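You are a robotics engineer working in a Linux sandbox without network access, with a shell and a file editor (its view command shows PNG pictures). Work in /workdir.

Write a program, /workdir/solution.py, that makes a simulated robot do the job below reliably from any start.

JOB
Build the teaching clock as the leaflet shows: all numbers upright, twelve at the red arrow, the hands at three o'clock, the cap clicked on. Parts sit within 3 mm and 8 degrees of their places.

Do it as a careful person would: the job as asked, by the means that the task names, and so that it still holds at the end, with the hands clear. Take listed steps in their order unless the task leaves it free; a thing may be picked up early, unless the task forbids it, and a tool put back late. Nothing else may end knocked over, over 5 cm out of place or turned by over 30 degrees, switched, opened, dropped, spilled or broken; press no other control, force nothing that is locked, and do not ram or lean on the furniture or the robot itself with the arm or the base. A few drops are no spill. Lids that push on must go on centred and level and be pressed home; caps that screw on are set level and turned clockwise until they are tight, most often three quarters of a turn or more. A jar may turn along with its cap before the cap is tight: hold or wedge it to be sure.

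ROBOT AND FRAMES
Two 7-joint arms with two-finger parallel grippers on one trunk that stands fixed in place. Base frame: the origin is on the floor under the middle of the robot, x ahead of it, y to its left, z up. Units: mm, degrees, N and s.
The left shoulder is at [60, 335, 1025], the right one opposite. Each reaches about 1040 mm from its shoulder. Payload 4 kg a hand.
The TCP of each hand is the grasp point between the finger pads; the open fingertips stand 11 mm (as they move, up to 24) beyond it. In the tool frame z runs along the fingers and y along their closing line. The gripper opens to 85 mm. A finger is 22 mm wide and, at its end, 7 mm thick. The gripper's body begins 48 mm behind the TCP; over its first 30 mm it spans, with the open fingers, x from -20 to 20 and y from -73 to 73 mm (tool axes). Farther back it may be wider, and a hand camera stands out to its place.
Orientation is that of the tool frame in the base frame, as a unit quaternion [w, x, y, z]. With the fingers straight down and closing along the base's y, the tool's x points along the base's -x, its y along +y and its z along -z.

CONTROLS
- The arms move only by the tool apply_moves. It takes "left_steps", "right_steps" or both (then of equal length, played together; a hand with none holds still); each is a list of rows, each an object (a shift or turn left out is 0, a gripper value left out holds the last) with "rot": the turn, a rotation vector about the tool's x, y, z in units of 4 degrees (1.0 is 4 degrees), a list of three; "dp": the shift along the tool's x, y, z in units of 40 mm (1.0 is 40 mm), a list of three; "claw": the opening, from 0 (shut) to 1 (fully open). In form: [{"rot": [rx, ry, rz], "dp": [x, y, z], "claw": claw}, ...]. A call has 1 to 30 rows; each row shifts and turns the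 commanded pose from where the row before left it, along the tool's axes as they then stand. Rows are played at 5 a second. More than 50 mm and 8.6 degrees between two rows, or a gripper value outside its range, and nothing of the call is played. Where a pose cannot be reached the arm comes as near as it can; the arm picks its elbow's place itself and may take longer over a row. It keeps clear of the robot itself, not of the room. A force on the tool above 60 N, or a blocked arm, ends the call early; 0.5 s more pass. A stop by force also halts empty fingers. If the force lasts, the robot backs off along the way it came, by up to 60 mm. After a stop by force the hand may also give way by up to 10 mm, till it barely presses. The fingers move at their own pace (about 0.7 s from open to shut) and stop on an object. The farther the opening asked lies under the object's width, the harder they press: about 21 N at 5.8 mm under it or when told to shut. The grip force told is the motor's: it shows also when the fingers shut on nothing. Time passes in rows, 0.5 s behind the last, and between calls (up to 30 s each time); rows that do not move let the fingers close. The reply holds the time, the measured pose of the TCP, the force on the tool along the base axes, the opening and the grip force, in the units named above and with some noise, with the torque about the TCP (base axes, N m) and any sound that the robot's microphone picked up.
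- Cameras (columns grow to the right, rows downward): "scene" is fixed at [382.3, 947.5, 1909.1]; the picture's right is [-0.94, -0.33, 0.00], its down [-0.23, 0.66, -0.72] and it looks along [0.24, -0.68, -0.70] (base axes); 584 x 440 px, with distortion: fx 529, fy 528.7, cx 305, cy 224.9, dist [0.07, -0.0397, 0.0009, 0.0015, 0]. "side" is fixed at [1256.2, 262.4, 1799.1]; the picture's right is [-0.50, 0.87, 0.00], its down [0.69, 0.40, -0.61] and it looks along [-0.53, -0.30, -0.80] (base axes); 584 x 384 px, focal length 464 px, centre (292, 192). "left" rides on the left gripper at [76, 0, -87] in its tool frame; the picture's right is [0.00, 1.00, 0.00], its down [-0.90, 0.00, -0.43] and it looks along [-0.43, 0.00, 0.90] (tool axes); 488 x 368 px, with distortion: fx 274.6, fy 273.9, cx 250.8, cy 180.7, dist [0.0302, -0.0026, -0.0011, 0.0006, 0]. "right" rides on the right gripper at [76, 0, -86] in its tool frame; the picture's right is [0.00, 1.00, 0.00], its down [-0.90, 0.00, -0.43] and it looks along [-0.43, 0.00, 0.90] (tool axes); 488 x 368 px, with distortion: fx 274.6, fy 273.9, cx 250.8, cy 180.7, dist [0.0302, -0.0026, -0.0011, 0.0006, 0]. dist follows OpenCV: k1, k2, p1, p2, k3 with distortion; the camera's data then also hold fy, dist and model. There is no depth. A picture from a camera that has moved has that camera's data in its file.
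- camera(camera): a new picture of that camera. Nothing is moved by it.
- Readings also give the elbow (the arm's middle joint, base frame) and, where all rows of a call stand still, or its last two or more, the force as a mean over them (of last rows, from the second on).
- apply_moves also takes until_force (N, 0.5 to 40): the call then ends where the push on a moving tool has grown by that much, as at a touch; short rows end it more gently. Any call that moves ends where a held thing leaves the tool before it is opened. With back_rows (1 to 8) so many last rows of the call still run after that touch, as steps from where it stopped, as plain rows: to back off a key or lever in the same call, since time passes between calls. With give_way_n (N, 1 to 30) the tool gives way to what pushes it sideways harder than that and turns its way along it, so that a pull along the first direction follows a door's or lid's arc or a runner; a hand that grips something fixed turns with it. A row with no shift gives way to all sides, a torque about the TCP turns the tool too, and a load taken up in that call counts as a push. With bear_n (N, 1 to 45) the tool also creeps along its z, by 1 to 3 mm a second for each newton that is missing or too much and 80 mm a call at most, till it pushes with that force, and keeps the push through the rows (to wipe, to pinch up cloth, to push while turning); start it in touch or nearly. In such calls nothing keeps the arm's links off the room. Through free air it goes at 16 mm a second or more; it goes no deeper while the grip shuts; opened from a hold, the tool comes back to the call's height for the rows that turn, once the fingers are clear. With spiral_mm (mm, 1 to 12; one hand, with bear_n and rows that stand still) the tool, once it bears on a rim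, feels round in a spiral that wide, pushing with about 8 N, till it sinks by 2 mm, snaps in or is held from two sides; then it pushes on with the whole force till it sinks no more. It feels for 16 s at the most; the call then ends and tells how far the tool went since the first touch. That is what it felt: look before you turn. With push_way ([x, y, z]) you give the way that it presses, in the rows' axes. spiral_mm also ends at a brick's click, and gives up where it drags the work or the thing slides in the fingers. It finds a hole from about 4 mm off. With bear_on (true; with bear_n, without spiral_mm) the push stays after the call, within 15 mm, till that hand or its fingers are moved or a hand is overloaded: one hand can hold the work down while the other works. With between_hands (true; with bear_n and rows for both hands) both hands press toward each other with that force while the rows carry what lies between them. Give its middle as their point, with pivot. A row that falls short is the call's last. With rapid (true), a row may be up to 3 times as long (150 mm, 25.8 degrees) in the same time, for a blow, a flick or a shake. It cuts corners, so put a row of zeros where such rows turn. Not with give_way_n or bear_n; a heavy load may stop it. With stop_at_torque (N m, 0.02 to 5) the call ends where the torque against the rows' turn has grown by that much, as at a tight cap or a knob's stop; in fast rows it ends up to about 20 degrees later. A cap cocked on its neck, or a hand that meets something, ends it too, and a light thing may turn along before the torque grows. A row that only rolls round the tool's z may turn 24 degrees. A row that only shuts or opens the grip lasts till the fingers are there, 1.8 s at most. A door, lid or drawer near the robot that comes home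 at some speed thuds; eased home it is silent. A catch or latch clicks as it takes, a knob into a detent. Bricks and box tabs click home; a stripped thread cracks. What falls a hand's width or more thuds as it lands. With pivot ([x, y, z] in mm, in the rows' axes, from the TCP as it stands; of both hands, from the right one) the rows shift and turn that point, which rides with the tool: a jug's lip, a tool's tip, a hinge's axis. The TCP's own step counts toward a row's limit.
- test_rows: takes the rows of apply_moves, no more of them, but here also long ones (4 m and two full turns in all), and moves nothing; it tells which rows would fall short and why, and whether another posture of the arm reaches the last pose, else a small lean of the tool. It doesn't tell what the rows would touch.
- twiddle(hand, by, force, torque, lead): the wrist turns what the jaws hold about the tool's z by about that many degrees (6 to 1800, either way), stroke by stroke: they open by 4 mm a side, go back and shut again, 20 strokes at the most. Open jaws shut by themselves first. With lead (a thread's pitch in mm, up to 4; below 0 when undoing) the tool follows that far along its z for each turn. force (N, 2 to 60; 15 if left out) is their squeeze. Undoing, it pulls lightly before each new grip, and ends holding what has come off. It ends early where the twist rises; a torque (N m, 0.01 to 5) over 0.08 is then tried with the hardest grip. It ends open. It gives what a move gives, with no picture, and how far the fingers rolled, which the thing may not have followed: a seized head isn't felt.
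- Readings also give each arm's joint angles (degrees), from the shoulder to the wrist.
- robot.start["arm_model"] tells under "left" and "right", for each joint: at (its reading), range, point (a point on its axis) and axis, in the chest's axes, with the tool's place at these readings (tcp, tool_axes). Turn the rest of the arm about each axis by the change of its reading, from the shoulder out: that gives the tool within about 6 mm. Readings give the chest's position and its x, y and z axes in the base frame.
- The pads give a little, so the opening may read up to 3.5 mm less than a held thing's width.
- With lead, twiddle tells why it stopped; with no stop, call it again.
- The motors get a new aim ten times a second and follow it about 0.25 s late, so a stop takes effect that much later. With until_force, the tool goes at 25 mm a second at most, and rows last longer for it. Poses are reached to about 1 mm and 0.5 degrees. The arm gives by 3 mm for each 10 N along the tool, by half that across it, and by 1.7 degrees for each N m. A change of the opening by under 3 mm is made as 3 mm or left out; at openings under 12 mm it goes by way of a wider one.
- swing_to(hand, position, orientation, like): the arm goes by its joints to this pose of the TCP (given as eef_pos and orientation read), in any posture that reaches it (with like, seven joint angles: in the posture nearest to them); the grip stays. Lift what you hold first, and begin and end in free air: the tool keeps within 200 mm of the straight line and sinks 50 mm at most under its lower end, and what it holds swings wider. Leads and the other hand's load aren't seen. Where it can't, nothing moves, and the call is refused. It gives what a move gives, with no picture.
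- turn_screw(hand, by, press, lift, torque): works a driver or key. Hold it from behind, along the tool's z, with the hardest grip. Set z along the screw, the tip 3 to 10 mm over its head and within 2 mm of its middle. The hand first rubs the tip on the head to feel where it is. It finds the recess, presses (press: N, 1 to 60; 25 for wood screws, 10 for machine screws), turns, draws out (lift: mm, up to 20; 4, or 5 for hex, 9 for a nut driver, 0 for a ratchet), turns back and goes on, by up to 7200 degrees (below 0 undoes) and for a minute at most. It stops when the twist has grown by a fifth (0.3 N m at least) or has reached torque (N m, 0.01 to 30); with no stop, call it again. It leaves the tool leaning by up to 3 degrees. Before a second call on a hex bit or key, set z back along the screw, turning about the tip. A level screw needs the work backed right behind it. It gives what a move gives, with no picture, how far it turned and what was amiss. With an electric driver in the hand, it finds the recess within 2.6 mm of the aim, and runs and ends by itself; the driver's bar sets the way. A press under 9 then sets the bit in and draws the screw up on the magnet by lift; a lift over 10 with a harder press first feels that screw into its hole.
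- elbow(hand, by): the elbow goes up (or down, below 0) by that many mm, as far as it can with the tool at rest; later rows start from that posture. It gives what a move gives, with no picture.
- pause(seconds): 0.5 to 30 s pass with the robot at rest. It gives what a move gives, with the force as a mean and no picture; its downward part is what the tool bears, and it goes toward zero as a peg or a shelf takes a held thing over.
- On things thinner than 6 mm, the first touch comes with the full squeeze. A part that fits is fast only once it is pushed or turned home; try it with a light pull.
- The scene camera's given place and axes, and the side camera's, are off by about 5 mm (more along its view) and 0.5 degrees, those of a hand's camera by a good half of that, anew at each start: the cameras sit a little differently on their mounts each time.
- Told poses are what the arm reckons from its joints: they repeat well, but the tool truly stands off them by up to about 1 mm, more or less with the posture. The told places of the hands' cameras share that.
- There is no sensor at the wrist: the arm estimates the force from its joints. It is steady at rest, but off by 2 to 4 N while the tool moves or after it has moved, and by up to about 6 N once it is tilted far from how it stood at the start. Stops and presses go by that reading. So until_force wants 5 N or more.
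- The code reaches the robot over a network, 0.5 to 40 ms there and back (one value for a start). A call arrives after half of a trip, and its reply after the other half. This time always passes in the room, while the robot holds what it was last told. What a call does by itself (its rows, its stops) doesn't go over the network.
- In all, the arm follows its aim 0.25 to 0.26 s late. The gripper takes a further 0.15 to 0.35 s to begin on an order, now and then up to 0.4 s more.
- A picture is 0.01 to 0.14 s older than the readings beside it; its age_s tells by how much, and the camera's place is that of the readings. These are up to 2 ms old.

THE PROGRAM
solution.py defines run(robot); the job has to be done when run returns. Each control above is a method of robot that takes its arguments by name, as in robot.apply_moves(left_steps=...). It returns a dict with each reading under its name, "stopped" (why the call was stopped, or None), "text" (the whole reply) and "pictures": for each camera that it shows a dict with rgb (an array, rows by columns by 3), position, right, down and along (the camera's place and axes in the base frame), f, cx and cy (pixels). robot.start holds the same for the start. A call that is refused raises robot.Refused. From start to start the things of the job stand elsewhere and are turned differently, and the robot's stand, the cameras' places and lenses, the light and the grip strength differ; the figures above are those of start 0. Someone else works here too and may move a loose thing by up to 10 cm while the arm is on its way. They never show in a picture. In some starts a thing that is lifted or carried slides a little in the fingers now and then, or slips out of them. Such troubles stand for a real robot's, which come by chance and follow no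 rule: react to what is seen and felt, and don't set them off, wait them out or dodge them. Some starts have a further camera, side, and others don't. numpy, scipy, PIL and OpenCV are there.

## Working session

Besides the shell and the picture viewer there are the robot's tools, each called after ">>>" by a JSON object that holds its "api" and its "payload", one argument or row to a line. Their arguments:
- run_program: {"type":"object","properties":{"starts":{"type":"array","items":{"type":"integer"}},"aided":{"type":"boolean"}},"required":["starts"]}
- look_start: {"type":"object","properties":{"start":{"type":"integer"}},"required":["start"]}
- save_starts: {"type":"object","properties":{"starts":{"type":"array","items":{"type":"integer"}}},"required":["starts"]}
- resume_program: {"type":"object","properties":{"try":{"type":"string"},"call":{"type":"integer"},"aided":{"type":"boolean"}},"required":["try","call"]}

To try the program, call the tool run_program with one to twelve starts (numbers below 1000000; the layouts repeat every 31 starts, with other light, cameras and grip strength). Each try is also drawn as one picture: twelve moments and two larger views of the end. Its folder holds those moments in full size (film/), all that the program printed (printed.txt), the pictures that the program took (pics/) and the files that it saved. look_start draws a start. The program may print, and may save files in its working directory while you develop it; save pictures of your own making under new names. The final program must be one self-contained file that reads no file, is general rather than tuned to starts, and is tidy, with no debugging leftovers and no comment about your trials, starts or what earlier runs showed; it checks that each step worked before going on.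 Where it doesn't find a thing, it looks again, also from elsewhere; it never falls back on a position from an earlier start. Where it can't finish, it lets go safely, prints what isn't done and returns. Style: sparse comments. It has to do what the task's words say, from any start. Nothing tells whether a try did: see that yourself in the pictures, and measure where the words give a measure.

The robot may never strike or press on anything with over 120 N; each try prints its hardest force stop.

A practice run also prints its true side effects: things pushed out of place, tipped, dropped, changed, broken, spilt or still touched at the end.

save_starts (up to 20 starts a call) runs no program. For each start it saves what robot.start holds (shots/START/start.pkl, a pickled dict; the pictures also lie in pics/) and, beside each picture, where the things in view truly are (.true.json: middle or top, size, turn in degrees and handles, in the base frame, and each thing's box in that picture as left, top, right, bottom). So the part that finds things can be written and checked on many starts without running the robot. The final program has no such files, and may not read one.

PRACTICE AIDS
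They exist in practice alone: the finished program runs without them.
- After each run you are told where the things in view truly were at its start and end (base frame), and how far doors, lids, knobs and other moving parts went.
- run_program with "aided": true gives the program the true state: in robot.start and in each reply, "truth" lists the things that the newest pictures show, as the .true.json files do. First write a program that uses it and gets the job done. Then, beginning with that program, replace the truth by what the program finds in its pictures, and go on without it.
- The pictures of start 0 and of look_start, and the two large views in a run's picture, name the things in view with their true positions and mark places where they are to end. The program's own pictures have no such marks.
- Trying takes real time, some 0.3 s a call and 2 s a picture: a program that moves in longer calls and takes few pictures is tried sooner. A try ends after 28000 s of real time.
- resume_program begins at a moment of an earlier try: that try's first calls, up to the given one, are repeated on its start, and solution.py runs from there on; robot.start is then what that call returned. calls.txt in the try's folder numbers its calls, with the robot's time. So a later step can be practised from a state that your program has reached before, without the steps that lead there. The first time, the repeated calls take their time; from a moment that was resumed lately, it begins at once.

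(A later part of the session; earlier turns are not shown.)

```bash
cd /workdir; cat > truthtab.py <<'E'
import json,glob,pickle,sys
def truth(s):
    th={}
    for f in glob.glob(f'shots/{s}/pics/*.true.json'):
        for t in json.load(open(f))['things']: th[t['name']]=t
    return th
if __name__=='__main__':
  for s in range(31):
    th=truth(s)
    print('start',s,len(th),[c for c in pickle.load(open(f'shots/{s}/start.pkl','rb'))['pictures']])
    for n,t in sorted(th.items()):
        if s<3 or t['tilt']!=0 or 'block' not in n: print('   ',n,t['centre'],t['size'],t['yaw'],t['tilt'],t['foot_top_z'], {k:v for k,v in t.items() if k not in('name','centre','size','yaw','tilt','foot_top_z','box')})
E
python3 truthtab.py
```

```text
start 0 16 ['scene', 'right', 'left', 'side']
    axle cap [796.0, -280.0, 867.0] [20.0, 20.0, 16.0] 166.0 0 [859.0, 875.0] {}
    hour hand [777.0, 412.0, 865.0] [24.0, 69.0, 12.0] -72.0 0 [859.0, 871.0] {}
    minute hand [741.0, -154.0, 865.0] [24.0, 92.0, 12.0] -87.0 0 [859.0, 871.0] {}
    number eight block [693.0, -219.0, 872.0] [21.0, 32.0, 26.0] 136.0 0 [859.0, 885.0] {}
    number eleven block [748.0, -337.0, 872.0] [21.0, 32.0, 26.0] 16.0 0 [859.0, 885.0] {}
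    number five block [543.0, 362.0, 860.0] [21.0, 32.0, 26.0] 144.0 90 [850.0, 871.0] {}
    number four block [756.0, 290.0, 872.0] [28.0, 32.0, 26.0] 69.0 0 [859.0, 885.0] {}
    number nine block [793.0, 242.0, 872.0] [26.0, 26.0, 26.0] -102.0 0 [859.0, 885.0] {}
    number one block [638.0, -122.0, 872.0] [28.0, 32.0, 26.0] -34.0 0 [859.0, 885.0] {}
    number seven block [586.0, 427.0, 872.0] [28.0, 32.0, 26.0] -146.0 0 [859.0, 885.0] {}
    number six block [695.0, -292.0, 872.0] [26.0, 26.0, 26.0] 104.0 0 [859.0, 885.0] {}
    number ten block [634.0, -337.0, 872.0] [28.0, 32.0, 26.0] -103.0 0 [859.0, 885.0] {}
    number three block [559.0, -273.0, 868.0] [26.0, 26.0, 26.0] -128.0 24 [849.0, 888.0] {}
    number twelve block [719.0, 209.0, 863.0] [26.0, 26.0, 26.0] 17.0 90 [850.0, 876.0] {}
    number two block [676.0, 343.0, 872.0] [21.0, 32.0, 26.0] -48.0 0 [859.0, 885.0] {}
    teaching clock face [666.0, 49.0, 878.0] [248.0, 248.0, 56.0] -93.0 0 [850.0, 905.0] {}
start 1 16 ['scene', 'right', 'left', 'side']
    axle cap [735.0, -206.0, 867.0] [20.0, 20.0, 16.0] 95.0 0 [859.0, 875.0] {}
    hour hand [702.0, 371.0, 865.0] [24.0, 69.0, 12.0] 20.0 0 [859.0, 871.0] {}
    minute hand [753.0, -122.0, 865.0] [24.0, 92.0, 12.0] -162.0 0 [859.0, 871.0] {}
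    number eight block [736.0, -251.0, 872.0] [21.0, 32.0, 26.0] 93.0 0 [859.0, 885.0] {}
    number eleven block [631.0, -36.0, 872.0] [21.0, 32.0, 26.0] 66.0 0 [859.0, 885.0] {}
    number five block [521.0, 318.0, 872.0] [21.0, 32.0, 26.0] 32.0 0 [859.0, 885.0] {}
    number four block [665.0, 459.0, 872.0] [28.0, 32.0, 26.0] -140.0 0 [859.0, 885.0] {}
    number nine block [491.0, 516.0, 863.0] [26.0, 26.0, 26.0] -61.0 90 [850.0, 876.0] {}
    number one block [574.0, -28.0, 872.0] [28.0, 32.0, 26.0] -83.0 0 [859.0, 885.0] {}
    number seven block [688.0, 524.0, 872.0] [28.0, 32.0, 26.0] 161.0 0 [859.0, 885.0] {}
    number six block [558.0, -257.0, 872.0] [26.0, 26.0, 26.0] 77.0 0 [859.0, 885.0] {}
    number ten block [568.0, -119.0, 872.0] [28.0, 32.0, 26.0] 143.0 0 [859.0, 885.0] {}
    number three block [707.0, -24.0, 872.0] [26.0, 26.0, 26.0] 49.0 0 [859.0, 885.0] {}
    number twelve block [781.0, 458.0, 863.0] [26.0, 26.0, 26.0] -62.0 90 [850.0, 876.0] {}
    number two block [646.0, 346.0, 872.0] [21.0, 32.0, 26.0] -6.0 0 [859.0, 885.0] {}
    teaching clock face [632.0, 158.0, 878.0] [248.0, 248.0, 56.0] -90.0 0 [850.0, 905.0] {}
start 2 16 ['scene', 'right', 'left', 'side']
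    axle cap [740.0, -291.0, 867.0] [20.0, 20.0, 16.0] -51.0 0 [859.0, 875.0] {}
    hour hand [701.0, 203.0, 865.0] [24.0, 69.0, 12.0] 96.0 0 [859.0, 871.0] {}
    minute hand [731.0, -185.0, 868.0] [24.0, 92.0, 12.0] 52.0 18 [849.0, 887.0] {}
    number eight block [686.0, -400.0, 872.0] [21.0, 32.0, 26.0] -170.0 0 [859.0, 885.0] {}
    number eleven block [558.0, -434.0, 860.0] [21.0, 32.0, 26.0] 66.0 90 [850.0, 871.0] {}
    number five block [639.0, 406.0, 872.0] [21.0, 32.0, 26.0] -1.0 0 [859.0, 885.0] {}
    number four block [733.0, 374.0, 872.0] [28.0, 32.0, 26.0] -36.0 0 [859.0, 885.0] {}
    number nine block [522.0, 163.0, 872.0] [26.0, 26.0, 26.0] -146.0 0 [859.0, 885.0] {}
    number one block [515.0, -219.0, 872.0] [28.0, 32.0, 26.0] 2.0 0 [859.0, 885.0] {}
    number seven block [727.0, 434.0, 867.0] [28.0, 32.0, 26.0] 27.0 26 [846.0, 888.0] {}
    number six block [573.0, -293.0, 872.0] [26.0, 26.0, 26.0] 107.0 0 [859.0, 885.0] {}
    number ten block [514.0, -324.0, 872.0] [28.0, 32.0, 26.0] -118.0 0 [859.0, 885.0] {}
    number three block [656.0, -276.0, 872.0] [26.0, 26.0, 26.0] -139.0 0 [859.0, 885.0] {}
    number twelve block [543.0, 252.0, 872.0] [26.0, 26.0, 26.0] -67.0 0 [859.0, 885.0] {}
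    number two block [497.0, 300.0, 860.0] [21.0, 32.0, 26.0] -38.0 90 [850.0, 871.0] {}
    teaching clock face [635.0, 0.0, 878.0] [248.0, 248.0, 56.0] -90.0 0 [850.0, 905.0] {}
start 3 16 ['scene', 'right', 'left', 'side']
    axle cap [698.0, -192.0, 867.0] [20.0, 20.0, 16.0] 84.0 0 [859.0, 875.0] {}
    hour hand [711.0, 515.0, 865.0] [24.0, 69.0, 12.0] -177.0 0 [859.0, 871.0] {}
    minute hand [691.0, -52.0, 865.0] [24.0, 92.0, 12.0] 25.0 0 [859.0, 871.0] {}
    number four block [761.0, 355.0, 864.0] [28.0, 32.0, 26.0] 86.0 90 [850.0, 878.0] {}
    number two block [525.0, 581.0, 860.0] [21.0, 32.0, 26.0] 70.0 90 [850.0, 871.0] {}
    teaching clock face [635.0, 150.0, 878.0] [248.0, 248.0, 56.0] -90.0 0 [850.0, 905.0] {}
start 4 16 ['scene', 'right', 'left', 'side']
    axle cap [693.0, -325.0, 867.0] [20.0, 20.0, 16.0] 124.0 0 [859.0, 875.0] {}
    hour hand [754.0, 406.0, 865.0] [24.0, 69.0, 12.0] -153.0 0 [859.0, 871.0] {}
    minute hand [720.0, -176.0, 865.0] [24.0, 92.0, 12.0] 60.0 0 [859.0, 871.0] {}
    number five block [720.0, 174.0, 860.0] [21.0, 32.0, 26.0] 162.0 90 [850.0, 871.0] {}
    number seven block [504.0, 277.0, 864.0] [28.0, 32.0, 26.0] -45.0 90 [850.0, 878.0] {}
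    number six block [491.0, -205.0, 863.0] [26.0, 26.0, 26.0] -125.0 90 [850.0, 876.0] {}
    teaching clock face [635.0, 0.0, 878.0] [248.0, 248.0, 56.0] -90.0 0 [850.0, 905.0] {}
start 5 16 ['scene', 'right', 'left', 'side']
    axle cap [696.0, -329.0, 860.0] [20.0, 20.0, 16.0] 11.0 86 [846.0, 873.0] {}
    hour hand [720.0, 385.0, 865.0] [24.0, 69.0, 12.0] -145.0 0 [859.0, 871.0] {}
    minute hand [732.0, -167.0, 865.0] [24.0, 92.0, 12.0] -19.0 0 [859.0, 871.0] {}
    number eight block [513.0, -285.0, 868.0] [21.0, 32.0, 26.0] -88.0 23 [849.0, 886.0] {}
    number eleven block [681.0, -24.0, 860.0] [21.0, 32.0, 26.0] 54.0 90 [850.0, 871.0] {}
    number nine block [492.0, 360.0, 863.0] [26.0, 26.0, 26.0] -108.0 90 [850.0, 876.0] {}
    number seven block [782.0, 491.0, 864.0] [28.0, 32.0, 26.0] 102.0 90 [843.0, 885.0] {}
    number two block [575.0, 532.0, 868.0] [21.0, 32.0, 26.0] 33.0 21 [849.0, 887.0] {}
    teaching clock face [619.0, 111.0, 878.0] [248.0, 248.0, 56.0] -92.0 0 [850.0, 905.0] {}
start 6 16 ['scene', 'right', 'left', 'side']
    axle cap [734.0, -175.0, 867.0] [20.0, 20.0, 16.0] 1.0 0 [859.0, 875.0] {}
    hour hand [599.0, 459.0, 865.0] [24.0, 69.0, 12.0] 133.0 0 [859.0, 871.0] {}
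    minute hand [735.0, -93.0, 865.0] [24.0, 92.0, 12.0] -174.0 0 [859.0, 871.0] {}
    number five block [627.0, 580.0, 869.0] [21.0, 32.0, 26.0] -13.0 39 [849.0, 889.0] {}
    number one block [606.0, -292.0, 864.0] [28.0, 32.0, 26.0] -166.0 90 [850.0, 878.0] {}
    number seven block [509.0, 551.0, 868.0] [28.0, 32.0, 26.0] -33.0 28 [847.0, 889.0] {}
    number two block [775.0, 417.0, 860.0] [21.0, 32.0, 26.0] -71.0 90 [850.0, 871.0] {}
    teaching clock face [626.0, 151.0, 878.0] [248.0, 248.0, 56.0] -94.0 0 [850.0, 905.0] {}
start 7 16 ['scene', 'right', 'left', 'side']
    axle cap [744.0, -389.0, 867.0] [20.0, 20.0, 16.0] -177.0 0 [859.0, 875.0] {}
    hour hand [671.0, 198.0, 865.0] [24.0, 69.0, 12.0] 46.0 0 [859.0, 871.0] {}
    minute hand [701.0, -278.0, 865.0] [24.0, 92.0, 12.0] -27.0 0 [859.0, 871.0] {}
    number eight block [489.0, -359.0, 860.0] [21.0, 32.0, 26.0] -105.0 90 [850.0, 871.0] {}
    number five block [723.0, 449.0, 860.0] [21.0, 32.0, 26.0] -61.0 90 [850.0, 871.0] {}
    number seven block [489.0, 354.0, 864.0] [28.0, 32.0, 26.0] -98.0 90 [843.0, 885.0] {}
    number twelve block [492.0, 174.0, 863.0] [26.0, 26.0, 26.0] -81.0 90 [850.0, 876.0] {}
    teaching clock face [635.0, 0.0, 878.0] [248.0, 248.0, 56.0] -90.0 0 [850.0, 905.0] {}
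start 8 16 ['scene', 'right', 'left', 'side']
    axle cap [737.0, -339.0, 860.0] [20.0, 20.0, 16.0] 13.0 90 [848.0, 871.0] {}
    hour hand [671.0, 323.0, 865.0] [24.0, 69.0, 12.0] 123.0 0 [859.0, 871.0] {}
    minute hand [695.0, -95.0, 865.0] [24.0, 92.0, 12.0] -69.0 0 [859.0, 871.0] {}
    number four block [697.0, 551.0, 864.0] [28.0, 32.0, 26.0] -11.0 90 [843.0, 885.0] {}
    number seven block [505.0, 386.0, 867.0] [28.0, 32.0, 26.0] -126.0 25 [846.0, 888.0] {}
    teaching clock face [614.0, 92.0, 878.0] [248.0, 248.0, 56.0] -91.0 0 [850.0, 905.0] {}
start 9 16 ['scene', 'right', 'left', 'side']
    axle cap [779.0, -298.0, 858.0] [20.0, 20.0, 16.0] 88.0 180 [850.0, 866.0] {}
    hour hand [655.0, 469.0, 865.0] [24.0, 69.0, 12.0] -176.0 0 [859.0, 871.0] {}
    minute hand [707.0, -187.0, 865.0] [24.0, 92.0, 12.0] 21.0 0 [859.0, 871.0] {}
    number five block [533.0, 258.0, 869.0] [21.0, 32.0, 26.0] 88.0 28 [849.0, 888.0] {}
    number one block [503.0, -210.0, 867.0] [28.0, 32.0, 26.0] 17.0 24 [849.0, 885.0] {}
    number seven block [535.0, 482.0, 867.0] [28.0, 32.0, 26.0] 156.0 27 [846.0, 888.0] {}
    number six block [503.0, -275.0, 868.0] [26.0, 26.0, 26.0] -134.0 22 [849.0, 887.0] {}
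    teaching clock face [627.0, 49.0, 878.0] [248.0, 248.0, 56.0] -1.0 0 [850.0, 905.0] {}
start 10 16 ['scene', 'right', 'left', 'side']
    axle cap [680.0, -274.0, 867.0] [20.0, 20.0, 16.0] 89.0 0 [859.0, 875.0] {}
    hour hand [745.0, 330.0, 861.0] [24.0, 69.0, 12.0] -162.0 25 [847.0, 875.0] {}
    minute hand [735.0, -146.0, 865.0] [24.0, 92.0, 12.0] -94.0 0 [859.0, 871.0] {}
    number eleven block [574.0, -83.0, 866.0] [21.0, 32.0, 26.0] -165.0 90 [850.0, 882.0] {}
    teaching clock face [630.0, 52.0, 878.0] [248.0, 248.0, 56.0] -92.0 0 [850.0, 905.0] {}
start 11 16 ['scene', 'right', 'left', 'side']
    axle cap [737.0, -264.0, 867.0] [20.0, 20.0, 16.0] 93.0 0 [859.0, 875.0] {}
    hour hand [685.0, 374.0, 865.0] [24.0, 69.0, 12.0] -146.0 0 [859.0, 871.0] {}
    minute hand [800.0, -132.0, 865.0] [24.0, 92.0, 12.0] -40.0 0 [859.0, 871.0] {}
    number twelve block [556.0, 409.0, 863.0] [26.0, 26.0, 26.0] -29.0 90 [850.0, 876.0] {}
    number two block [693.0, 193.0, 860.0] [21.0, 32.0, 26.0] -110.0 90 [850.0, 871.0] {}
    teaching clock face [669.0, 55.0, 878.0] [248.0, 248.0, 56.0] -90.0 0 [850.0, 905.0] {}
start 12 16 ['scene', 'right', 'left', 'side']
    axle cap [715.0, -365.0, 867.0] [20.0, 20.0, 16.0] -79.0 0 [859.0, 875.0] {}
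    hour hand [618.0, 452.0, 865.0] [24.0, 69.0, 12.0] -43.0 0 [859.0, 871.0] {}
    minute hand [752.0, -138.0, 865.0] [24.0, 92.0, 12.0] -95.0 0 [859.0, 871.0] {}
    number eight block [517.0, -399.0, 860.0] [21.0, 32.0, 26.0] -129.0 90 [850.0, 871.0] {}
    number four block [505.0, 455.0, 867.0] [28.0, 32.0, 26.0] -107.0 25 [846.0, 888.0] {}
    number one block [563.0, -79.0, 864.0] [28.0, 32.0, 26.0] -171.0 90 [850.0, 878.0] {}
    number six block [505.0, -81.0, 863.0] [26.0, 26.0, 26.0] -156.0 90 [850.0, 876.0] {}
    number two block [495.0, 321.0, 860.0] [21.0, 32.0, 26.0] 90.0 90 [850.0, 871.0] {}
    teaching clock face [626.0, 70.0, 878.0] [248.0, 248.0, 56.0] -90.0 0 [850.0, 905.0] {}
start 13 16 ['scene', 'right', 'left', 'side']
    axle cap [728.0, -390.0, 867.0] [20.0, 20.0, 16.0] -154.0 0 [859.0, 875.0] {}
    hour hand [747.0, 309.0, 865.0] [24.0, 69.0, 12.0] -120.0 0 [859.0, 871.0] {}
    minute hand [714.0, -183.0, 865.0] [24.0, 92.0, 12.0] 97.0 0 [859.0, 871.0] {}
    number six block [484.0, -354.0, 863.0] [26.0, 26.0, 26.0] -108.0 90 [850.0, 876.0] {}
    number three block [588.0, -129.0, 863.0] [26.0, 26.0, 26.0] 110.0 90 [850.0, 876.0] {}
    number two block [536.0, 155.0, 860.0] [21.0, 32.0, 26.0] 99.0 90 [850.0, 871.0] {}
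    teaching clock face [635.0, 0.0, 878.0] [248.0, 248.0, 56.0] -90.0 0 [850.0, 905.0] {}
start 14 16 ['scene', 'right', 'left', 'side']
    axle cap [697.0, -244.0, 867.0] [20.0, 20.0, 16.0] -46.0 0 [859.0, 875.0] {}
    hour hand [677.0, 525.0, 865.0] [24.0, 69.0, 12.0] 135.0 0 [859.0, 871.0] {}
    minute hand [728.0, -146.0, 865.0] [24.0, 92.0, 12.0] -95.0 0 [859.0, 871.0] {}
    number eight block [761.0, -288.0, 869.0] [21.0, 32.0, 26.0] 72.0 36 [849.0, 889.0] {}
    number eleven block [660.0, -47.0, 860.0] [21.0, 32.0, 26.0] 59.0 90 [850.0, 871.0] {}
    number six block [555.0, -52.0, 869.0] [26.0, 26.0, 26.0] 155.0 31 [849.0, 889.0] {}
    teaching clock face [635.0, 100.0, 878.0] [248.0, 248.0, 56.0] -90.0 0 [850.0, 905.0] {}
start 15 16 ['scene', 'right', 'left', 'side']
    axle cap [677.0, -418.0, 867.0] [20.0, 20.0, 16.0] 93.0 0 [859.0, 875.0] {}
    hour hand [713.0, 318.0, 865.0] [24.0, 69.0, 12.0] -164.0 0 [859.0, 871.0] {}
    minute hand [757.0, -311.0, 865.0] [24.0, 92.0, 12.0] -91.0 0 [859.0, 871.0] {}
    number four block [520.0, 302.0, 867.0] [28.0, 32.0, 26.0] 110.0 24 [847.0, 887.0] {}
    number one block [486.0, -185.0, 864.0] [28.0, 32.0, 26.0] -98.0 90 [843.0, 885.0] {}
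    number twelve block [533.0, 165.0, 869.0] [26.0, 26.0, 26.0] 138.0 29 [849.0, 889.0] {}
    teaching clock face [611.0, -3.0, 878.0] [248.0, 248.0, 56.0] -90.0 0 [850.0, 905.0] {}
start 16 16 ['scene', 'right', 'left', 'side']
    axle cap [698.0, -196.0, 867.0] [20.0, 20.0, 16.0] -164.0 0 [859.0, 875.0] {}
    hour hand [752.0, 391.0, 861.0] [24.0, 69.0, 12.0] -10.0 31 [847.0, 875.0] {}
    minute hand [713.0, -102.0, 865.0] [24.0, 92.0, 12.0] 117.0 0 [859.0, 871.0] {}
    number five block [597.0, 323.0, 869.0] [21.0, 32.0, 26.0] 26.0 26 [849.0, 889.0] {}
    number seven block [483.0, 467.0, 864.0] [28.0, 32.0, 26.0] 98.0 90 [843.0, 885.0] {}
    teaching clock face [624.0, 141.0, 878.0] [248.0, 248.0, 56.0] -89.0 0 [850.0, 905.0] {}
start 17 16 ['scene', 'right', 'left', 'side']
    axle cap [745.0, -339.0, 867.0] [20.0, 20.0, 16.0] -81.0 0 [859.0, 875.0] {}
    hour hand [645.0, 417.0, 865.0] [24.0, 69.0, 12.0] -16.0 0 [859.0, 871.0] {}
    minute hand [723.0, -286.0, 865.0] [24.0, 92.0, 12.0] 66.0 0 [859.0, 871.0] {}
    number seven block [503.0, 266.0, 867.0] [28.0, 32.0, 26.0] -91.0 28 [846.0, 889.0] {}
    number ten block [506.0, -281.0, 867.0] [28.0, 32.0, 26.0] -63.0 25 [846.0, 888.0] {}
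    teaching clock face [635.0, 0.0, 878.0] [248.0, 248.0, 56.0] -90.0 0 [850.0, 905.0] {}
start 18 16 ['scene', 'right', 'left', 'side']
    axle cap [730.0, -128.0, 867.0] [20.0, 20.0, 16.0] 9.0 0 [859.0, 875.0] {}
    hour hand [725.0, 622.0, 861.0] [24.0, 69.0, 12.0] -65.0 20 [847.0, 875.0] {}
    minute hand [739.0, -54.0, 865.0] [24.0, 92.0, 12.0] 57.0 0 [859.0, 871.0] {}
    number nine block [629.0, 632.0, 863.0] [26.0, 26.0, 26.0] 175.0 90 [850.0, 876.0] {}
    number one block [503.0, 26.0, 864.0] [28.0, 32.0, 26.0] 55.0 90 [850.0, 878.0] {}
    number three block [499.0, -206.0, 863.0] [26.0, 26.0, 26.0] -5.0 90 [850.0, 876.0] {}
    teaching clock face [635.0, 200.0, 878.0] [248.0, 248.0, 56.0] -90.0 0 [850.0, 905.0] {}
start 19 16 ['scene', 'right', 'left', 'side']
    axle cap [692.0, -235.0, 867.0] [20.0, 20.0, 16.0] 9.0 0 [859.0, 875.0] {}
    hour hand [675.0, 489.0, 865.0] [24.0, 69.0, 12.0] 10.0 0 [859.0, 871.0] {}
    minute hand [740.0, -87.0, 865.0] [24.0, 92.0, 12.0] -135.0 0 [859.0, 871.0] {}
    number six block [489.0, -121.0, 863.0] [26.0, 26.0, 26.0] -101.0 90 [850.0, 876.0] {}
    teaching clock face [635.0, 100.0, 878.0] [248.0, 248.0, 56.0] -90.0 0 [850.0, 905.0] {}
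start 20 16 ['scene', 'right', 'left', 'side']
    axle cap [687.0, -337.0, 867.0] [20.0, 20.0, 16.0] -35.0 0 [859.0, 875.0] {}
    hour hand [711.0, 401.0, 865.0] [24.0, 69.0, 12.0] -44.0 0 [859.0, 871.0] {}
    minute hand [732.0, -235.0, 865.0] [24.0, 92.0, 12.0] 137.0 0 [859.0, 871.0] {}
    number five block [563.0, 456.0, 860.0] [21.0, 32.0, 26.0] 152.0 90 [850.0, 871.0] {}
    number one block [484.0, -204.0, 864.0] [28.0, 32.0, 26.0] 88.0 90 [843.0, 885.0] {}
    number two block [497.0, 299.0, 860.0] [21.0, 32.0, 26.0] -20.0 90 [850.0, 871.0] {}
    teaching clock face [621.0, 2.0, 878.0] [248.0, 248.0, 56.0] -86.0 0 [850.0, 905.0] {}
start 21 16 ['scene', 'right', 'left', 'side']
    axle cap [720.0, -188.0, 867.0] [20.0, 20.0, 16.0] -173.0 0 [859.0, 875.0] {}
    hour hand [758.0, 395.0, 861.0] [24.0, 69.0, 12.0] -8.0 38 [847.0, 876.0] {}
    minute hand [763.0, -102.0, 865.0] [24.0, 92.0, 12.0] -99.0 0 [859.0, 871.0] {}
    number eleven block [537.0, 0.0, 869.0] [21.0, 32.0, 26.0] -141.0 24 [849.0, 888.0] {}
    number seven block [488.0, 390.0, 864.0] [28.0, 32.0, 26.0] -165.0 90 [850.0, 878.0] {}
    teaching clock face [635.0, 150.0, 878.0] [248.0, 248.0, 56.0] -90.0 0 [850.0, 905.0] {}
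start 22 16 ['scene', 'right', 'left', 'side']
    axle cap [718.0, -350.0, 867.0] [20.0, 20.0, 16.0] 174.0 0 [859.0, 875.0] {}
    hour hand [728.0, 475.0, 863.0] [24.0, 69.0, 12.0] 139.0 13 [849.0, 877.0] {}
    minute hand [749.0, -185.0, 865.0] [24.0, 92.0, 12.0] -35.0 0 [859.0, 871.0] {}
    number twelve block [670.0, 497.0, 863.0] [26.0, 26.0, 26.0] 172.0 90 [850.0, 876.0] {}
    teaching clock face [635.0, 50.0, 878.0] [248.0, 248.0, 56.0] -90.0 0 [850.0, 905.0] {}
start 23 16 ['scene', 'right', 'left', 'side']
    axle cap [743.0, -399.0, 867.0] [20.0, 20.0, 16.0] -139.0 0 [859.0, 875.0] {}
    hour hand [628.0, 350.0, 865.0] [24.0, 69.0, 12.0] 78.0 0 [859.0, 871.0] {}
    minute hand [734.0, -160.0, 865.0] [24.0, 92.0, 12.0] 78.0 0 [859.0, 871.0] {}
    number five block [485.0, 164.0, 860.0] [21.0, 32.0, 26.0] -82.0 90 [850.0, 871.0] {}
    number seven block [561.0, 459.0, 864.0] [28.0, 32.0, 26.0] 171.0 90 [843.0, 885.0] {}
    number six block [489.0, -410.0, 863.0] [26.0, 26.0, 26.0] 146.0 90 [850.0, 876.0] {}
    number ten block [498.0, -242.0, 864.0] [28.0, 32.0, 26.0] -85.0 90 [843.0, 885.0] {}
    teaching clock face [620.0, 13.0, 878.0] [248.0, 248.0, 56.0] -91.0 0 [850.0, 905.0] {}
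start 24 16 ['scene', 'right', 'left', 'side']
    axle cap [687.0, -274.0, 867.0] [20.0, 20.0, 16.0] 86.0 0 [859.0, 875.0] {}
    hour hand [749.0, 462.0, 865.0] [24.0, 69.0, 12.0] -170.0 0 [859.0, 871.0] {}
    minute hand [674.0, -208.0, 865.0] [24.0, 92.0, 12.0] -80.0 0 [859.0, 871.0] {}
    number eight block [755.0, -288.0, 866.0] [21.0, 32.0, 26.0] -83.0 90 [850.0, 882.0] {}
    number six block [595.0, -345.0, 863.0] [26.0, 26.0, 26.0] -170.0 90 [850.0, 876.0] {}
    number twelve block [484.0, 501.0, 863.0] [26.0, 26.0, 26.0] -47.0 90 [850.0, 876.0] {}
    teaching clock face [630.0, 105.0, 878.0] [248.0, 248.0, 56.0] -90.0 0 [850.0, 905.0] {}
start 25 16 ['scene', 'right', 'left', 'side']
    axle cap [710.0, -370.0, 867.0] [20.0, 20.0, 16.0] 90.0 0 [859.0, 875.0] {}
    hour hand [737.0, 331.0, 865.0] [24.0, 69.0, 12.0] 47.0 20 [849.0, 882.0] {}
    minute hand [705.0, -204.0, 865.0] [24.0, 92.0, 12.0] -145.0 0 [859.0, 871.0] {}
    number one block [504.0, -226.0, 867.0] [28.0, 32.0, 26.0] 80.0 24 [847.0, 887.0] {}
    number three block [578.0, -132.0, 863.0] [26.0, 26.0, 26.0] -56.0 90 [850.0, 876.0] {}
    teaching clock face [635.0, 0.0, 878.0] [248.0, 248.0, 56.0] -90.0 0 [850.0, 905.0] {}
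start 26 16 ['scene', 'right', 'left', 'side']
    axle cap [681.0, -248.0, 867.0] [20.0, 20.0, 16.0] 69.0 0 [859.0, 875.0] {}
    hour hand [737.0, 408.0, 865.0] [24.0, 69.0, 12.0] -81.0 0 [859.0, 871.0] {}
    minute hand [750.0, -85.0, 865.0] [24.0, 92.0, 12.0] -81.0 0 [859.0, 871.0] {}
    number five block [516.0, 285.0, 860.0] [21.0, 32.0, 26.0] -171.0 90 [850.0, 871.0] {}
    number nine block [613.0, 592.0, 863.0] [26.0, 26.0, 26.0] 24.0 90 [850.0, 876.0] {}
    teaching clock face [635.0, 150.0, 878.0] [248.0, 248.0, 56.0] -90.0 0 [850.0, 905.0] {}
start 27 16 ['scene', 'right', 'left', 'side']
    axle cap [681.0, -357.0, 867.0] [20.0, 20.0, 16.0] 24.0 0 [859.0, 875.0] {}
    hour hand [692.0, 378.0, 865.0] [24.0, 69.0, 12.0] -174.0 0 [859.0, 871.0] {}
    minute hand [712.0, -239.0, 865.0] [24.0, 92.0, 12.0] 48.0 0 [859.0, 871.0] {}
    number six block [542.0, -448.0, 863.0] [26.0, 26.0, 26.0] 12.0 90 [850.0, 876.0] {}
    number three block [758.0, -353.0, 869.0] [26.0, 26.0, 26.0] -41.0 28 [849.0, 889.0] {}
    number twelve block [761.0, 243.0, 869.0] [26.0, 26.0, 26.0] 120.0 25 [849.0, 888.0] {}
    teaching clock face [629.0, 4.0, 878.0] [248.0, 248.0, 56.0] -92.0 0 [850.0, 905.0] {}
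start 28 16 ['scene', 'right', 'left', 'side']
    axle cap [679.0, -304.0, 867.0] [20.0, 20.0, 16.0] 148.0 0 [859.0, 875.0] {}
    hour hand [739.0, 478.0, 865.0] [24.0, 69.0, 12.0] 46.0 20 [849.0, 882.0] {}
    minute hand [727.0, -190.0, 865.0] [24.0, 92.0, 12.0] -67.0 0 [859.0, 871.0] {}
    number eight block [491.0, -137.0, 866.0] [21.0, 32.0, 26.0] -98.0 90 [850.0, 882.0] {}
    number ten block [502.0, -215.0, 867.0] [28.0, 32.0, 26.0] -66.0 26 [846.0, 888.0] {}
    teaching clock face [635.0, 100.0, 878.0] [248.0, 248.0, 56.0] -90.0 0 [850.0, 905.0] {}
start 29 16 ['scene', 'right', 'left', 'side']
    axle cap [733.0, -403.0, 858.0] [20.0, 20.0, 16.0] 68.0 180 [850.0, 866.0] {}
    hour hand [791.0, 391.0, 865.0] [24.0, 69.0, 12.0] 75.0 0 [859.0, 871.0] {}
    minute hand [791.0, -324.0, 865.0] [24.0, 92.0, 12.0] -171.0 0 [859.0, 871.0] {}
    number eleven block [533.0, -151.0, 860.0] [21.0, 32.0, 26.0] -150.0 90 [850.0, 871.0] {}
    number four block [693.0, 189.0, 864.0] [28.0, 32.0, 26.0] 95.0 90 [850.0, 878.0] {}
    teaching clock face [685.0, 50.0, 878.0] [248.0, 248.0, 56.0] -90.0 0 [850.0, 905.0] {}
start 30 16 ['scene', 'right', 'left', 'side']
    axle cap [727.0, -319.0, 867.0] [20.0, 20.0, 16.0] 45.0 0 [859.0, 875.0] {}
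    hour hand [667.0, 450.0, 865.0] [24.0, 69.0, 12.0] -85.0 0 [859.0, 871.0] {}
    minute hand [764.0, -168.0, 863.0] [24.0, 92.0, 12.0] -67.0 9 [849.0, 876.0] {}
    number eight block [505.0, -104.0, 868.0] [21.0, 32.0, 26.0] -126.0 19 [849.0, 886.0] {}
    number eleven block [490.0, -325.0, 860.0] [21.0, 32.0, 26.0] -164.0 90 [850.0, 871.0] {}
    number nine block [756.0, 357.0, 863.0] [26.0, 26.0, 26.0] -74.0 90 [850.0, 876.0] {}
    number ten block [544.0, -45.0, 867.0] [28.0, 32.0, 26.0] -90.0 23 [849.0, 884.0] {}
    number three block [645.0, -42.0, 863.0] [26.0, 26.0, 26.0] 21.0 90 [850.0, 876.0] {}
    number twelve block [582.0, 556.0, 863.0] [26.0, 26.0, 26.0] 25.0 90 [850.0, 876.0] {}
    number two block [495.0, 547.0, 860.0] [21.0, 32.0, 26.0] 36.0 90 [850.0, 871.0] {}
    teaching clock face [635.0, 100.0, 878.0] [248.0, 248.0, 56.0] -90.0 0 [850.0, 905.0] {}
```

```bash
cd /workdir; mkdir -p tmp; python3 -c "
import cv2,numpy as np
im=cv2.imread('shots/0/pics/000_scene.png')
cv2.imwrite('tmp/a.png',cv2.resize(im[10:160,290:420],None,fx=7,fy=7,interpolation=cv2.INTER_CUBIC))
cv2.imwrite('tmp/b.png',cv2.resize(im[150:420,180:420],None,fx=4,fy=4,interpolation=cv2.INTER_CUBIC))
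"
```

```text
(no output)
```

View /workdir/tmp/a.png

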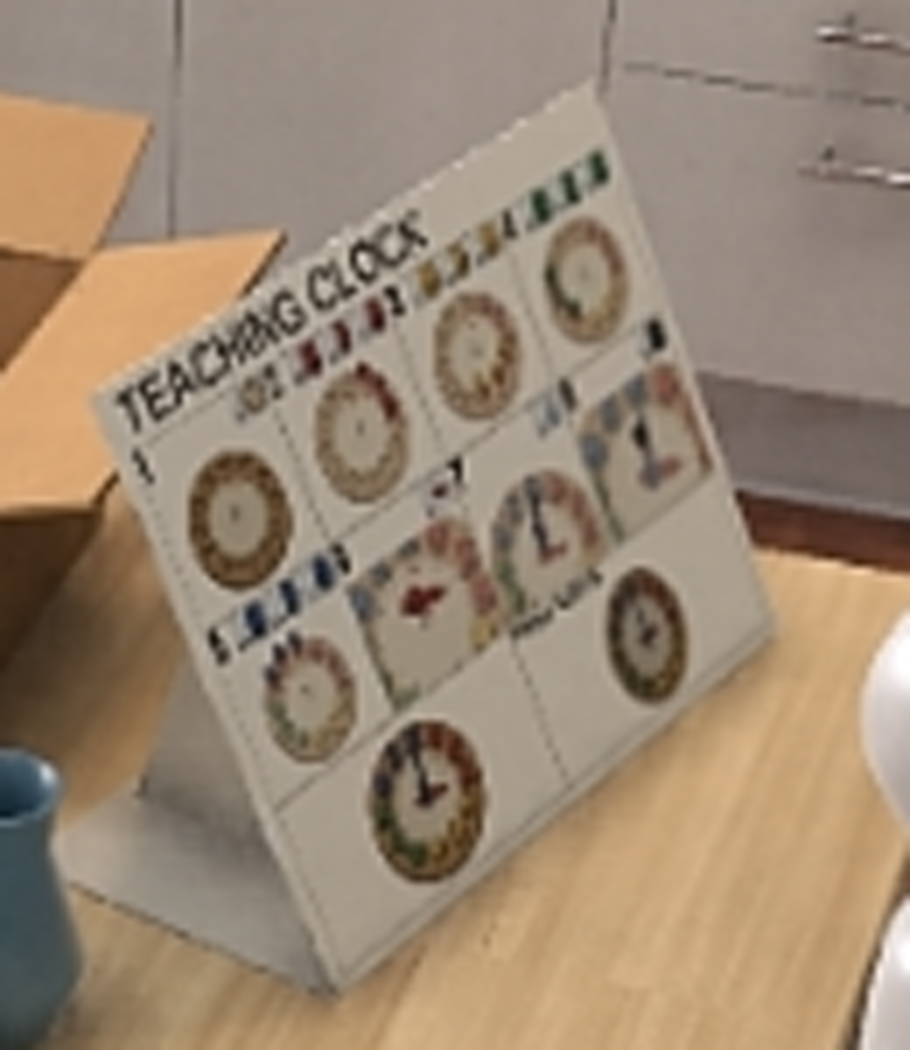

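View /workdir/tmp/b.png

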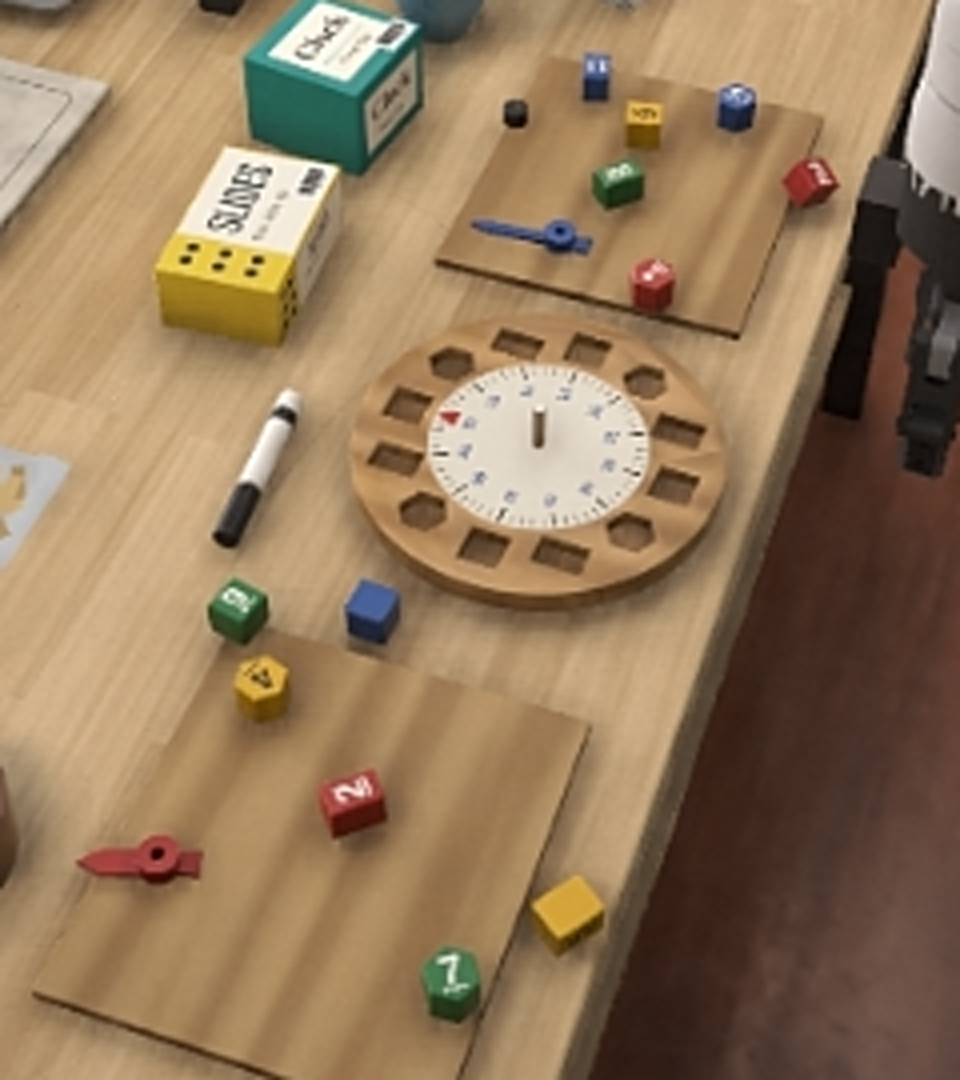

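```bash
cd /workdir; python3 -c "
import cv2,numpy as np
for k in range(2):
    ims=[cv2.imread(f'shots/{s}/pics/000_scene.png') for s in range(1+k*9,10+k*9)]
    print([i.shape for i in ims])
    ims=[cv2.resize(i,(584,440)) for i in ims]
    cv2.imwrite(f'tmp/m{k}.png',np.vstack([np.hstack(ims[r*3:r*3+3]) for r in range(3)]))
"
python3 -c "
import pickle,numpy as np
np.set_printoptions(precision=3,suppress=True,linewidth=200)
for s in range(0,31,2):
    d=pickle.load(open(f'shots/{s}/start.pkl','rb'))
    p=d['pictures']
    print(s,d['left_eef_pos'],d['right_eef_pos'],d['chest position'],p['scene']['position'],p['scene']['f'],p['left']['f'],p['left']['cx'],p['left']['dist'],p['left']['rgb'].shape)
"
```

```text
[(440, 584, 3), (440, 584, 3), (440, 584, 3), (440, 584, 3), (440, 584, 3), (440, 584, 3), (440, 584, 3), (440, 584, 3), (440, 584, 3)]
[(440, 584, 3), (440, 584, 3), (440, 584, 3), (440, 584, 3), (440, 584, 3), (440, 584, 3), (440, 584, 3), (440, 584, 3), (440, 584, 3)]
0 [414.0, 200.1, 1162.9] [410.4, -206.4, 1117.3] [-0.0, -0.1, 1024.8] [ 382.3  947.5 1909.1] 529.0 274.6 250.8 [ 0.03  -0.003 -0.001  0.001  0.   ] (368, 488, 3)
2 [423.4, 179.9, 1117.5] [403.7, -220.7, 1171.5] [0.1, -0.0, 1024.8] [1485.4 -279.2 1622.8] 389.7 274.6 250.8 [ 0.03  -0.003 -0.001  0.001  0.   ] (368, 488, 3)
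4 [358.0, 115.6, 1144.8] [394.6, -236.1, 1131.2] [0.0, 0.1, 1024.9] [ 468.9 1083.3 1773.8] 599.6 274.6 250.8 [ 0.03  -0.003 -0.001  0.001  0.   ] (368, 488, 3)
6 [381.9, 256.1, 1170.1] [359.4, -111.0, 1190.1] [0.0, 0.0, 1024.9] [1106.   373.1 1917.1] 486.2 274.6 250.8 [ 0.03  -0.003 -0.001  0.001  0.   ] (368, 488, 3)
8 [434.3, 152.5, 1117.3] [343.8, -153.6, 1198.1] [-0.1, -0.1, 1024.9] [ 404.4  621.6 1913.1] 370.5 274.6 250.8 [ 0.03  -0.003 -0.001  0.001  0.   ] (368, 488, 3)
10 [432.5, 155.5, 1143.3] [412.2, -204.0, 1096.4] [-0.0, 0.1, 1024.7] [ 392.7  836.6 1590.8] 446.3 274.6 250.8 [ 0.03  -0.003 -0.001  0.001  0.   ] (368, 488, 3)
12 [355.8, 123.7, 1195.5] [350.4, -136.9, 1183.6] [-0.1, 0.1, 1024.9] [ 303.6  994.5 1901.2] 531.0 274.6 250.8 [ 0.03  -0.003 -0.001  0.001  0.   ] (368, 488, 3)
14 [412.8, 203.4, 1148.3] [442.9, -122.1, 1130.9] [-0.1, -0.1, 1024.8] [1245.   223.5 1835.7] 395.7 274.6 250.8 [ 0.03  -0.003 -0.001  0.001  0.   ] (368, 488, 3)
16 [397.0, 232.5, 1175.1] [367.0, -83.1, 1160.8] [0.1, 0.1, 1024.7] [ 482.5 1141.7 2027.8] 532.6 274.6 250.8 [ 0.03  -0.003 -0.001  0.001  0.   ] (368, 488, 3)
18 [361.0, 285.3, 1168.5] [376.3, -18.4, 1146.4] [-0.0, -0.0, 1024.9] [ 395.4  797.4 1825.1] 379.1 274.6 250.8 [ 0.03  -0.003 -0.001  0.001  0.   ] (368, 488, 3)
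20 [422.0, 182.0, 1109.5] [292.8, -591.3, 1171.6] [-0.1, -0.0, 1024.9] [1469.8  147.1 2105.9] 567.9 274.6 250.8 [ 0.03  -0.003 -0.001  0.001  0.   ] (368, 488, 3)
22 [425.6, 174.6, 1119.3] [317.3, -567.1, 1158.8] [0.0, -0.0, 1024.9] [ 373.6  722.5 1789.9] 374.9 274.6 250.8 [ 0.03  -0.003 -0.001  0.001  0.   ] (368, 488, 3)
24 [406.6, 214.4, 1156.9] [432.7, -154.7, 1112.0] [-0.1, 0.0, 1024.9] [ 661.2  879.1 1729.4] 413.3 274.6 250.8 [ 0.03  -0.003 -0.001  0.001  0.   ] (368, 488, 3)
26 [398.2, 230.0, 1180.5] [447.0, -108.8, 1110.9] [0.0, 0.1, 1024.8] [ 740.   908.3 1764.9] 425.3 274.6 250.8 [ 0.03  -0.003 -0.001  0.001  0.   ] (368, 488, 3)
28 [342.7, 154.3, 1192.7] [430.2, -162.9, 1097.8] [-0.1, -0.0, 1024.9] [ 311.8  149.4 2087.9] 399.7 274.6 250.8 [ 0.03  -0.003 -0.001  0.001  0.   ] (368, 488, 3)
30 [299.8, 585.1, 1196.9] [346.6, -147.1, 1163.2] [-0.1, 0.2, 1024.8] [ 690.2  958.9 1603.6] 454.0 274.6 250.8 [ 0.03  -0.003 -0.001  0.001  0.   ] (368, 488, 3)
```

View /workdir/tmp/m0.png

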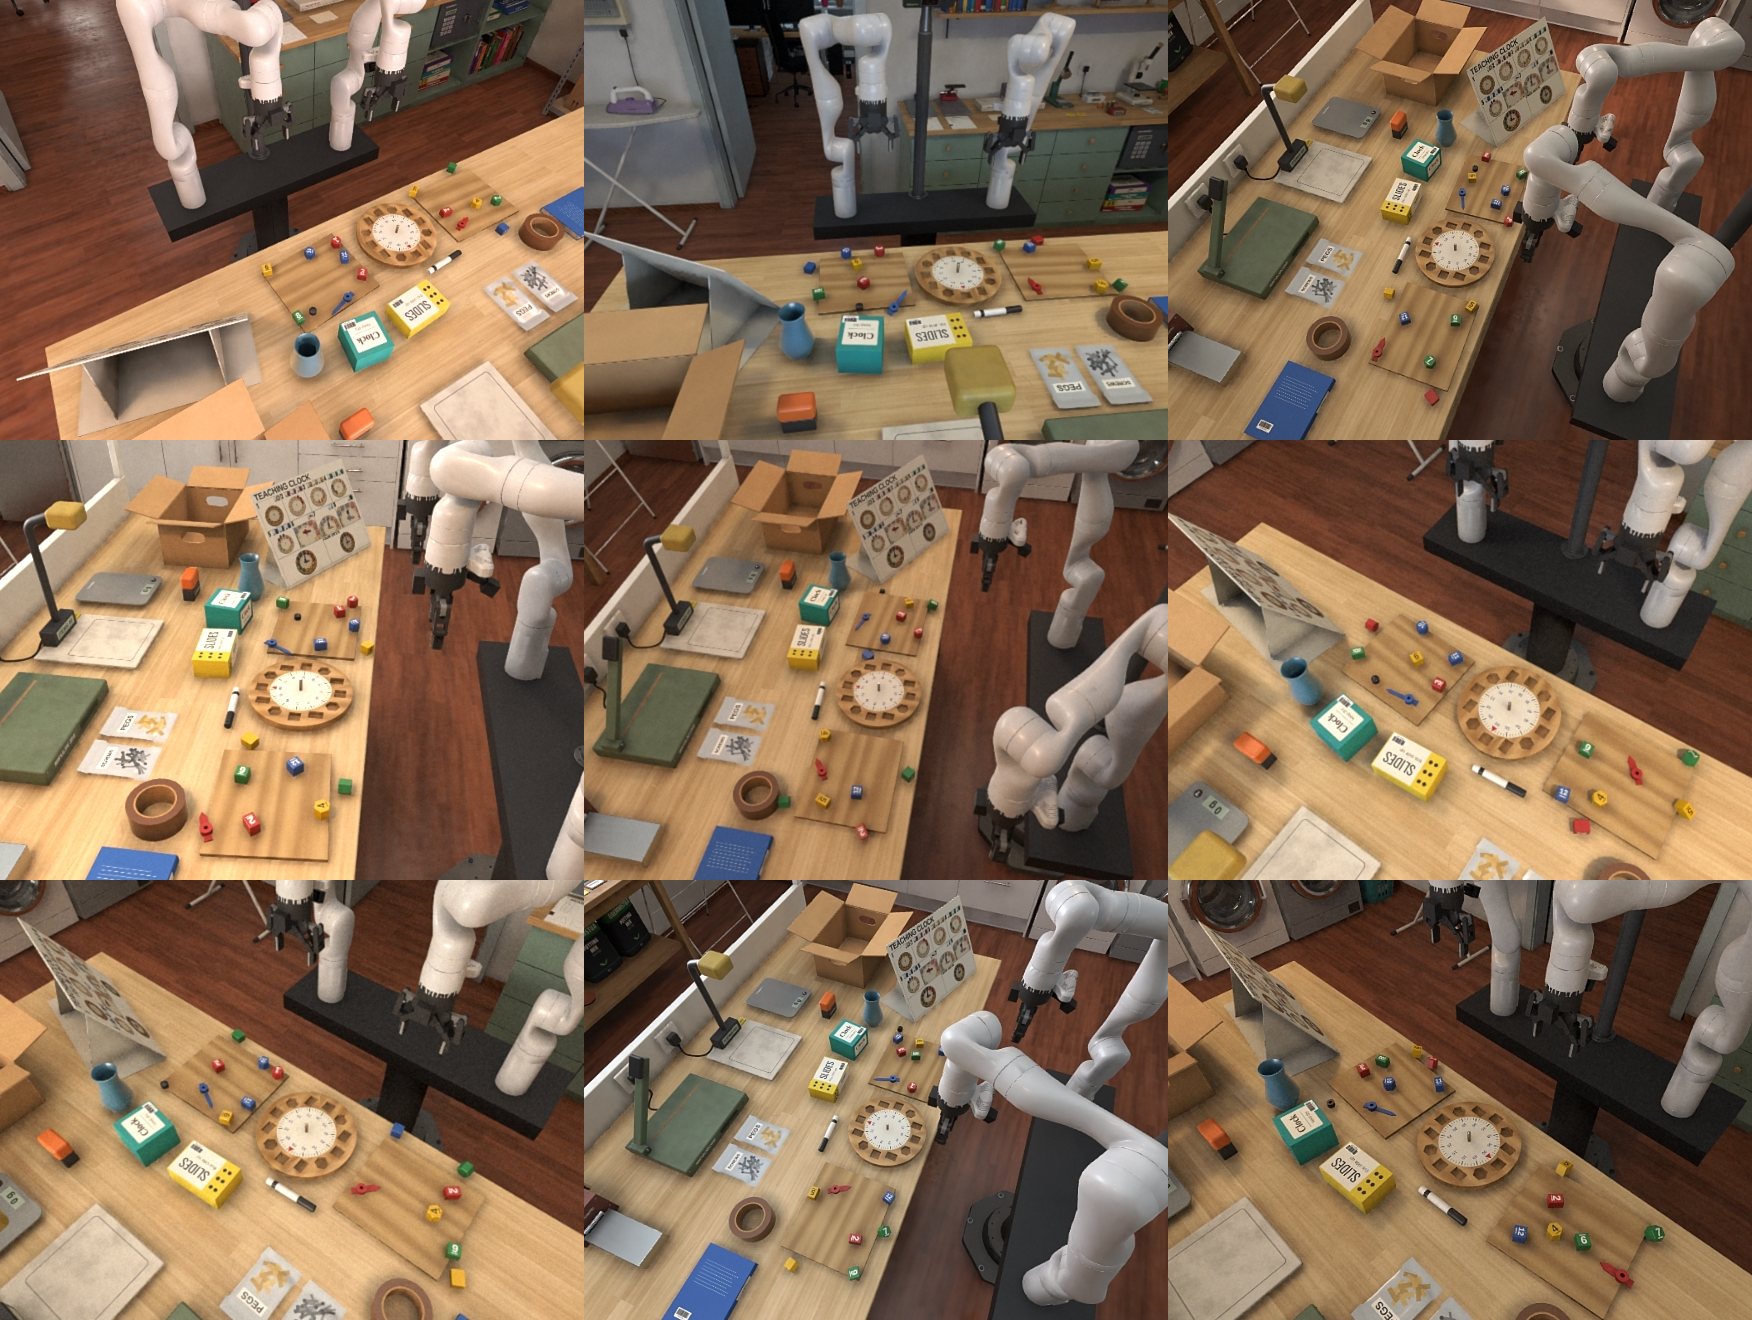

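>>> {"api": "look_start", "payload": {
  "start": 9
}}

```text
clock: 0.0
left_eef_pos: [442.5, 125.1, 1112.6]
left_orientation: [0.0, 0.0, 1.0, 0.0]
left_force: [0.0, 0.0, 0.0]
left_torque: [0.0, 0.0, 0.0]
left_gripper_width: 85.2
left_finger_force: 0.1
left_joint angles: [6.7, 19.4, -32.0, 73.7, 10.2, 89.7, 142.7]
left_elbow: [196.0, 321.0, 1423.0]
right_eef_pos: [397.4, -231.6, 1169.5]
right_orientation: [0.0, 0.0, 1.0, 0.0]
right_force: [0.0, 0.0, 0.0]
right_torque: [0.0, 0.0, 0.0]
right_gripper_width: 85.2
right_finger_force: 0.0
right_joint angles: [130.0, -19.2, 89.5, 80.0, 19.5, 99.6, 142.8]
right_elbow: [154.0, -424.0, 1424.2]
chest position: [0.0, -0.1, 1024.9]
chest axes: [[1.0, 0.0004, 0.0], [-0.0004, 1.0, 0.0], [0.0, 0.0, 1.0]]
pictures: runs/003_start9/pics/000_scene.png, runs/003_start9/pics/000_right.png, runs/003_start9/pics/000_left.png, runs/003_start9/pics/000_side.png
```

```bash
cd /workdir; cat > solution.py <<'E'
import numpy as np, pickle, json
from scipy.spatial.transform import Rotation as Rot
def q2R(q): return Rot.from_quat([q[1],q[2],q[3],q[0]]).as_matrix()
def R2q(R):
    x,y,z,w=Rot.from_matrix(R).as_quat(); return [w,x,y,z]
CP=np.array([76,0,-87.]); 
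CR=np.array([[0,1,0],[-.9025,0,-.4307],[-.4307,0,.9025]]).T
def campose(eye,at,up):
    z=np.array(at,float)-eye; z/=np.linalg.norm(z)
    x=np.cross(z,up); x/=np.linalg.norm(x); y=np.cross(z,x)
    R=np.c_[x,y,z]@CR.T
    return np.array(eye)-R@CP,R
def run(robot):
    T={t['name']:t for t in robot.start['truth']['things']} if isinstance(robot.start['truth'],dict) else {t['name']:t for t in robot.start['truth']}
    print(robot.start['truth'])
    def look(h,eye,at,up):
        p,R=campose(np.array(eye,float),at,np.array(up,float))
        try:
            r=robot.swing_to(hand=h,position=p.tolist(),orientation=R2q(R))
            print(r['text'])
            r=robot.camera(camera=h)
            print(r['text'])
        except robot.Refused as e: print('refused',e)
    look('right',[560,-400,1170],[720,-640,1000],[0,0,1])
    look('right',[600,-460,1130],[720,-640,1000],[0,0,1])
    look('right',[620,-280,1100],[680,-280,860],[-1,0,0])
    look('right',[650,-300,1030],[700,-300,860],[-1,0,0])
    look('right',[720,-250,1020],[770,-250,860],[-1,0,0])
    look('right',[500,-273,1020],[559,-273,860],[-1,0,0])
    look('right',[400,-273,1220],[559,-273,860],[-1,0,0])
    look('left',[600,49,1120],[666,49,870],[-1,0,0])
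    look('left',[640,49,1040],[700,49,870],[-1,0,0])
    look('left',[680,240,1020],[750,240,870],[-1,0,0])
    look('left',[700,400,1020],[770,400,870],[-1,0,0])
    look('left',[490,390,1020],[560,390,870],[-1,0,0])
E
```

```text
(no output)
```

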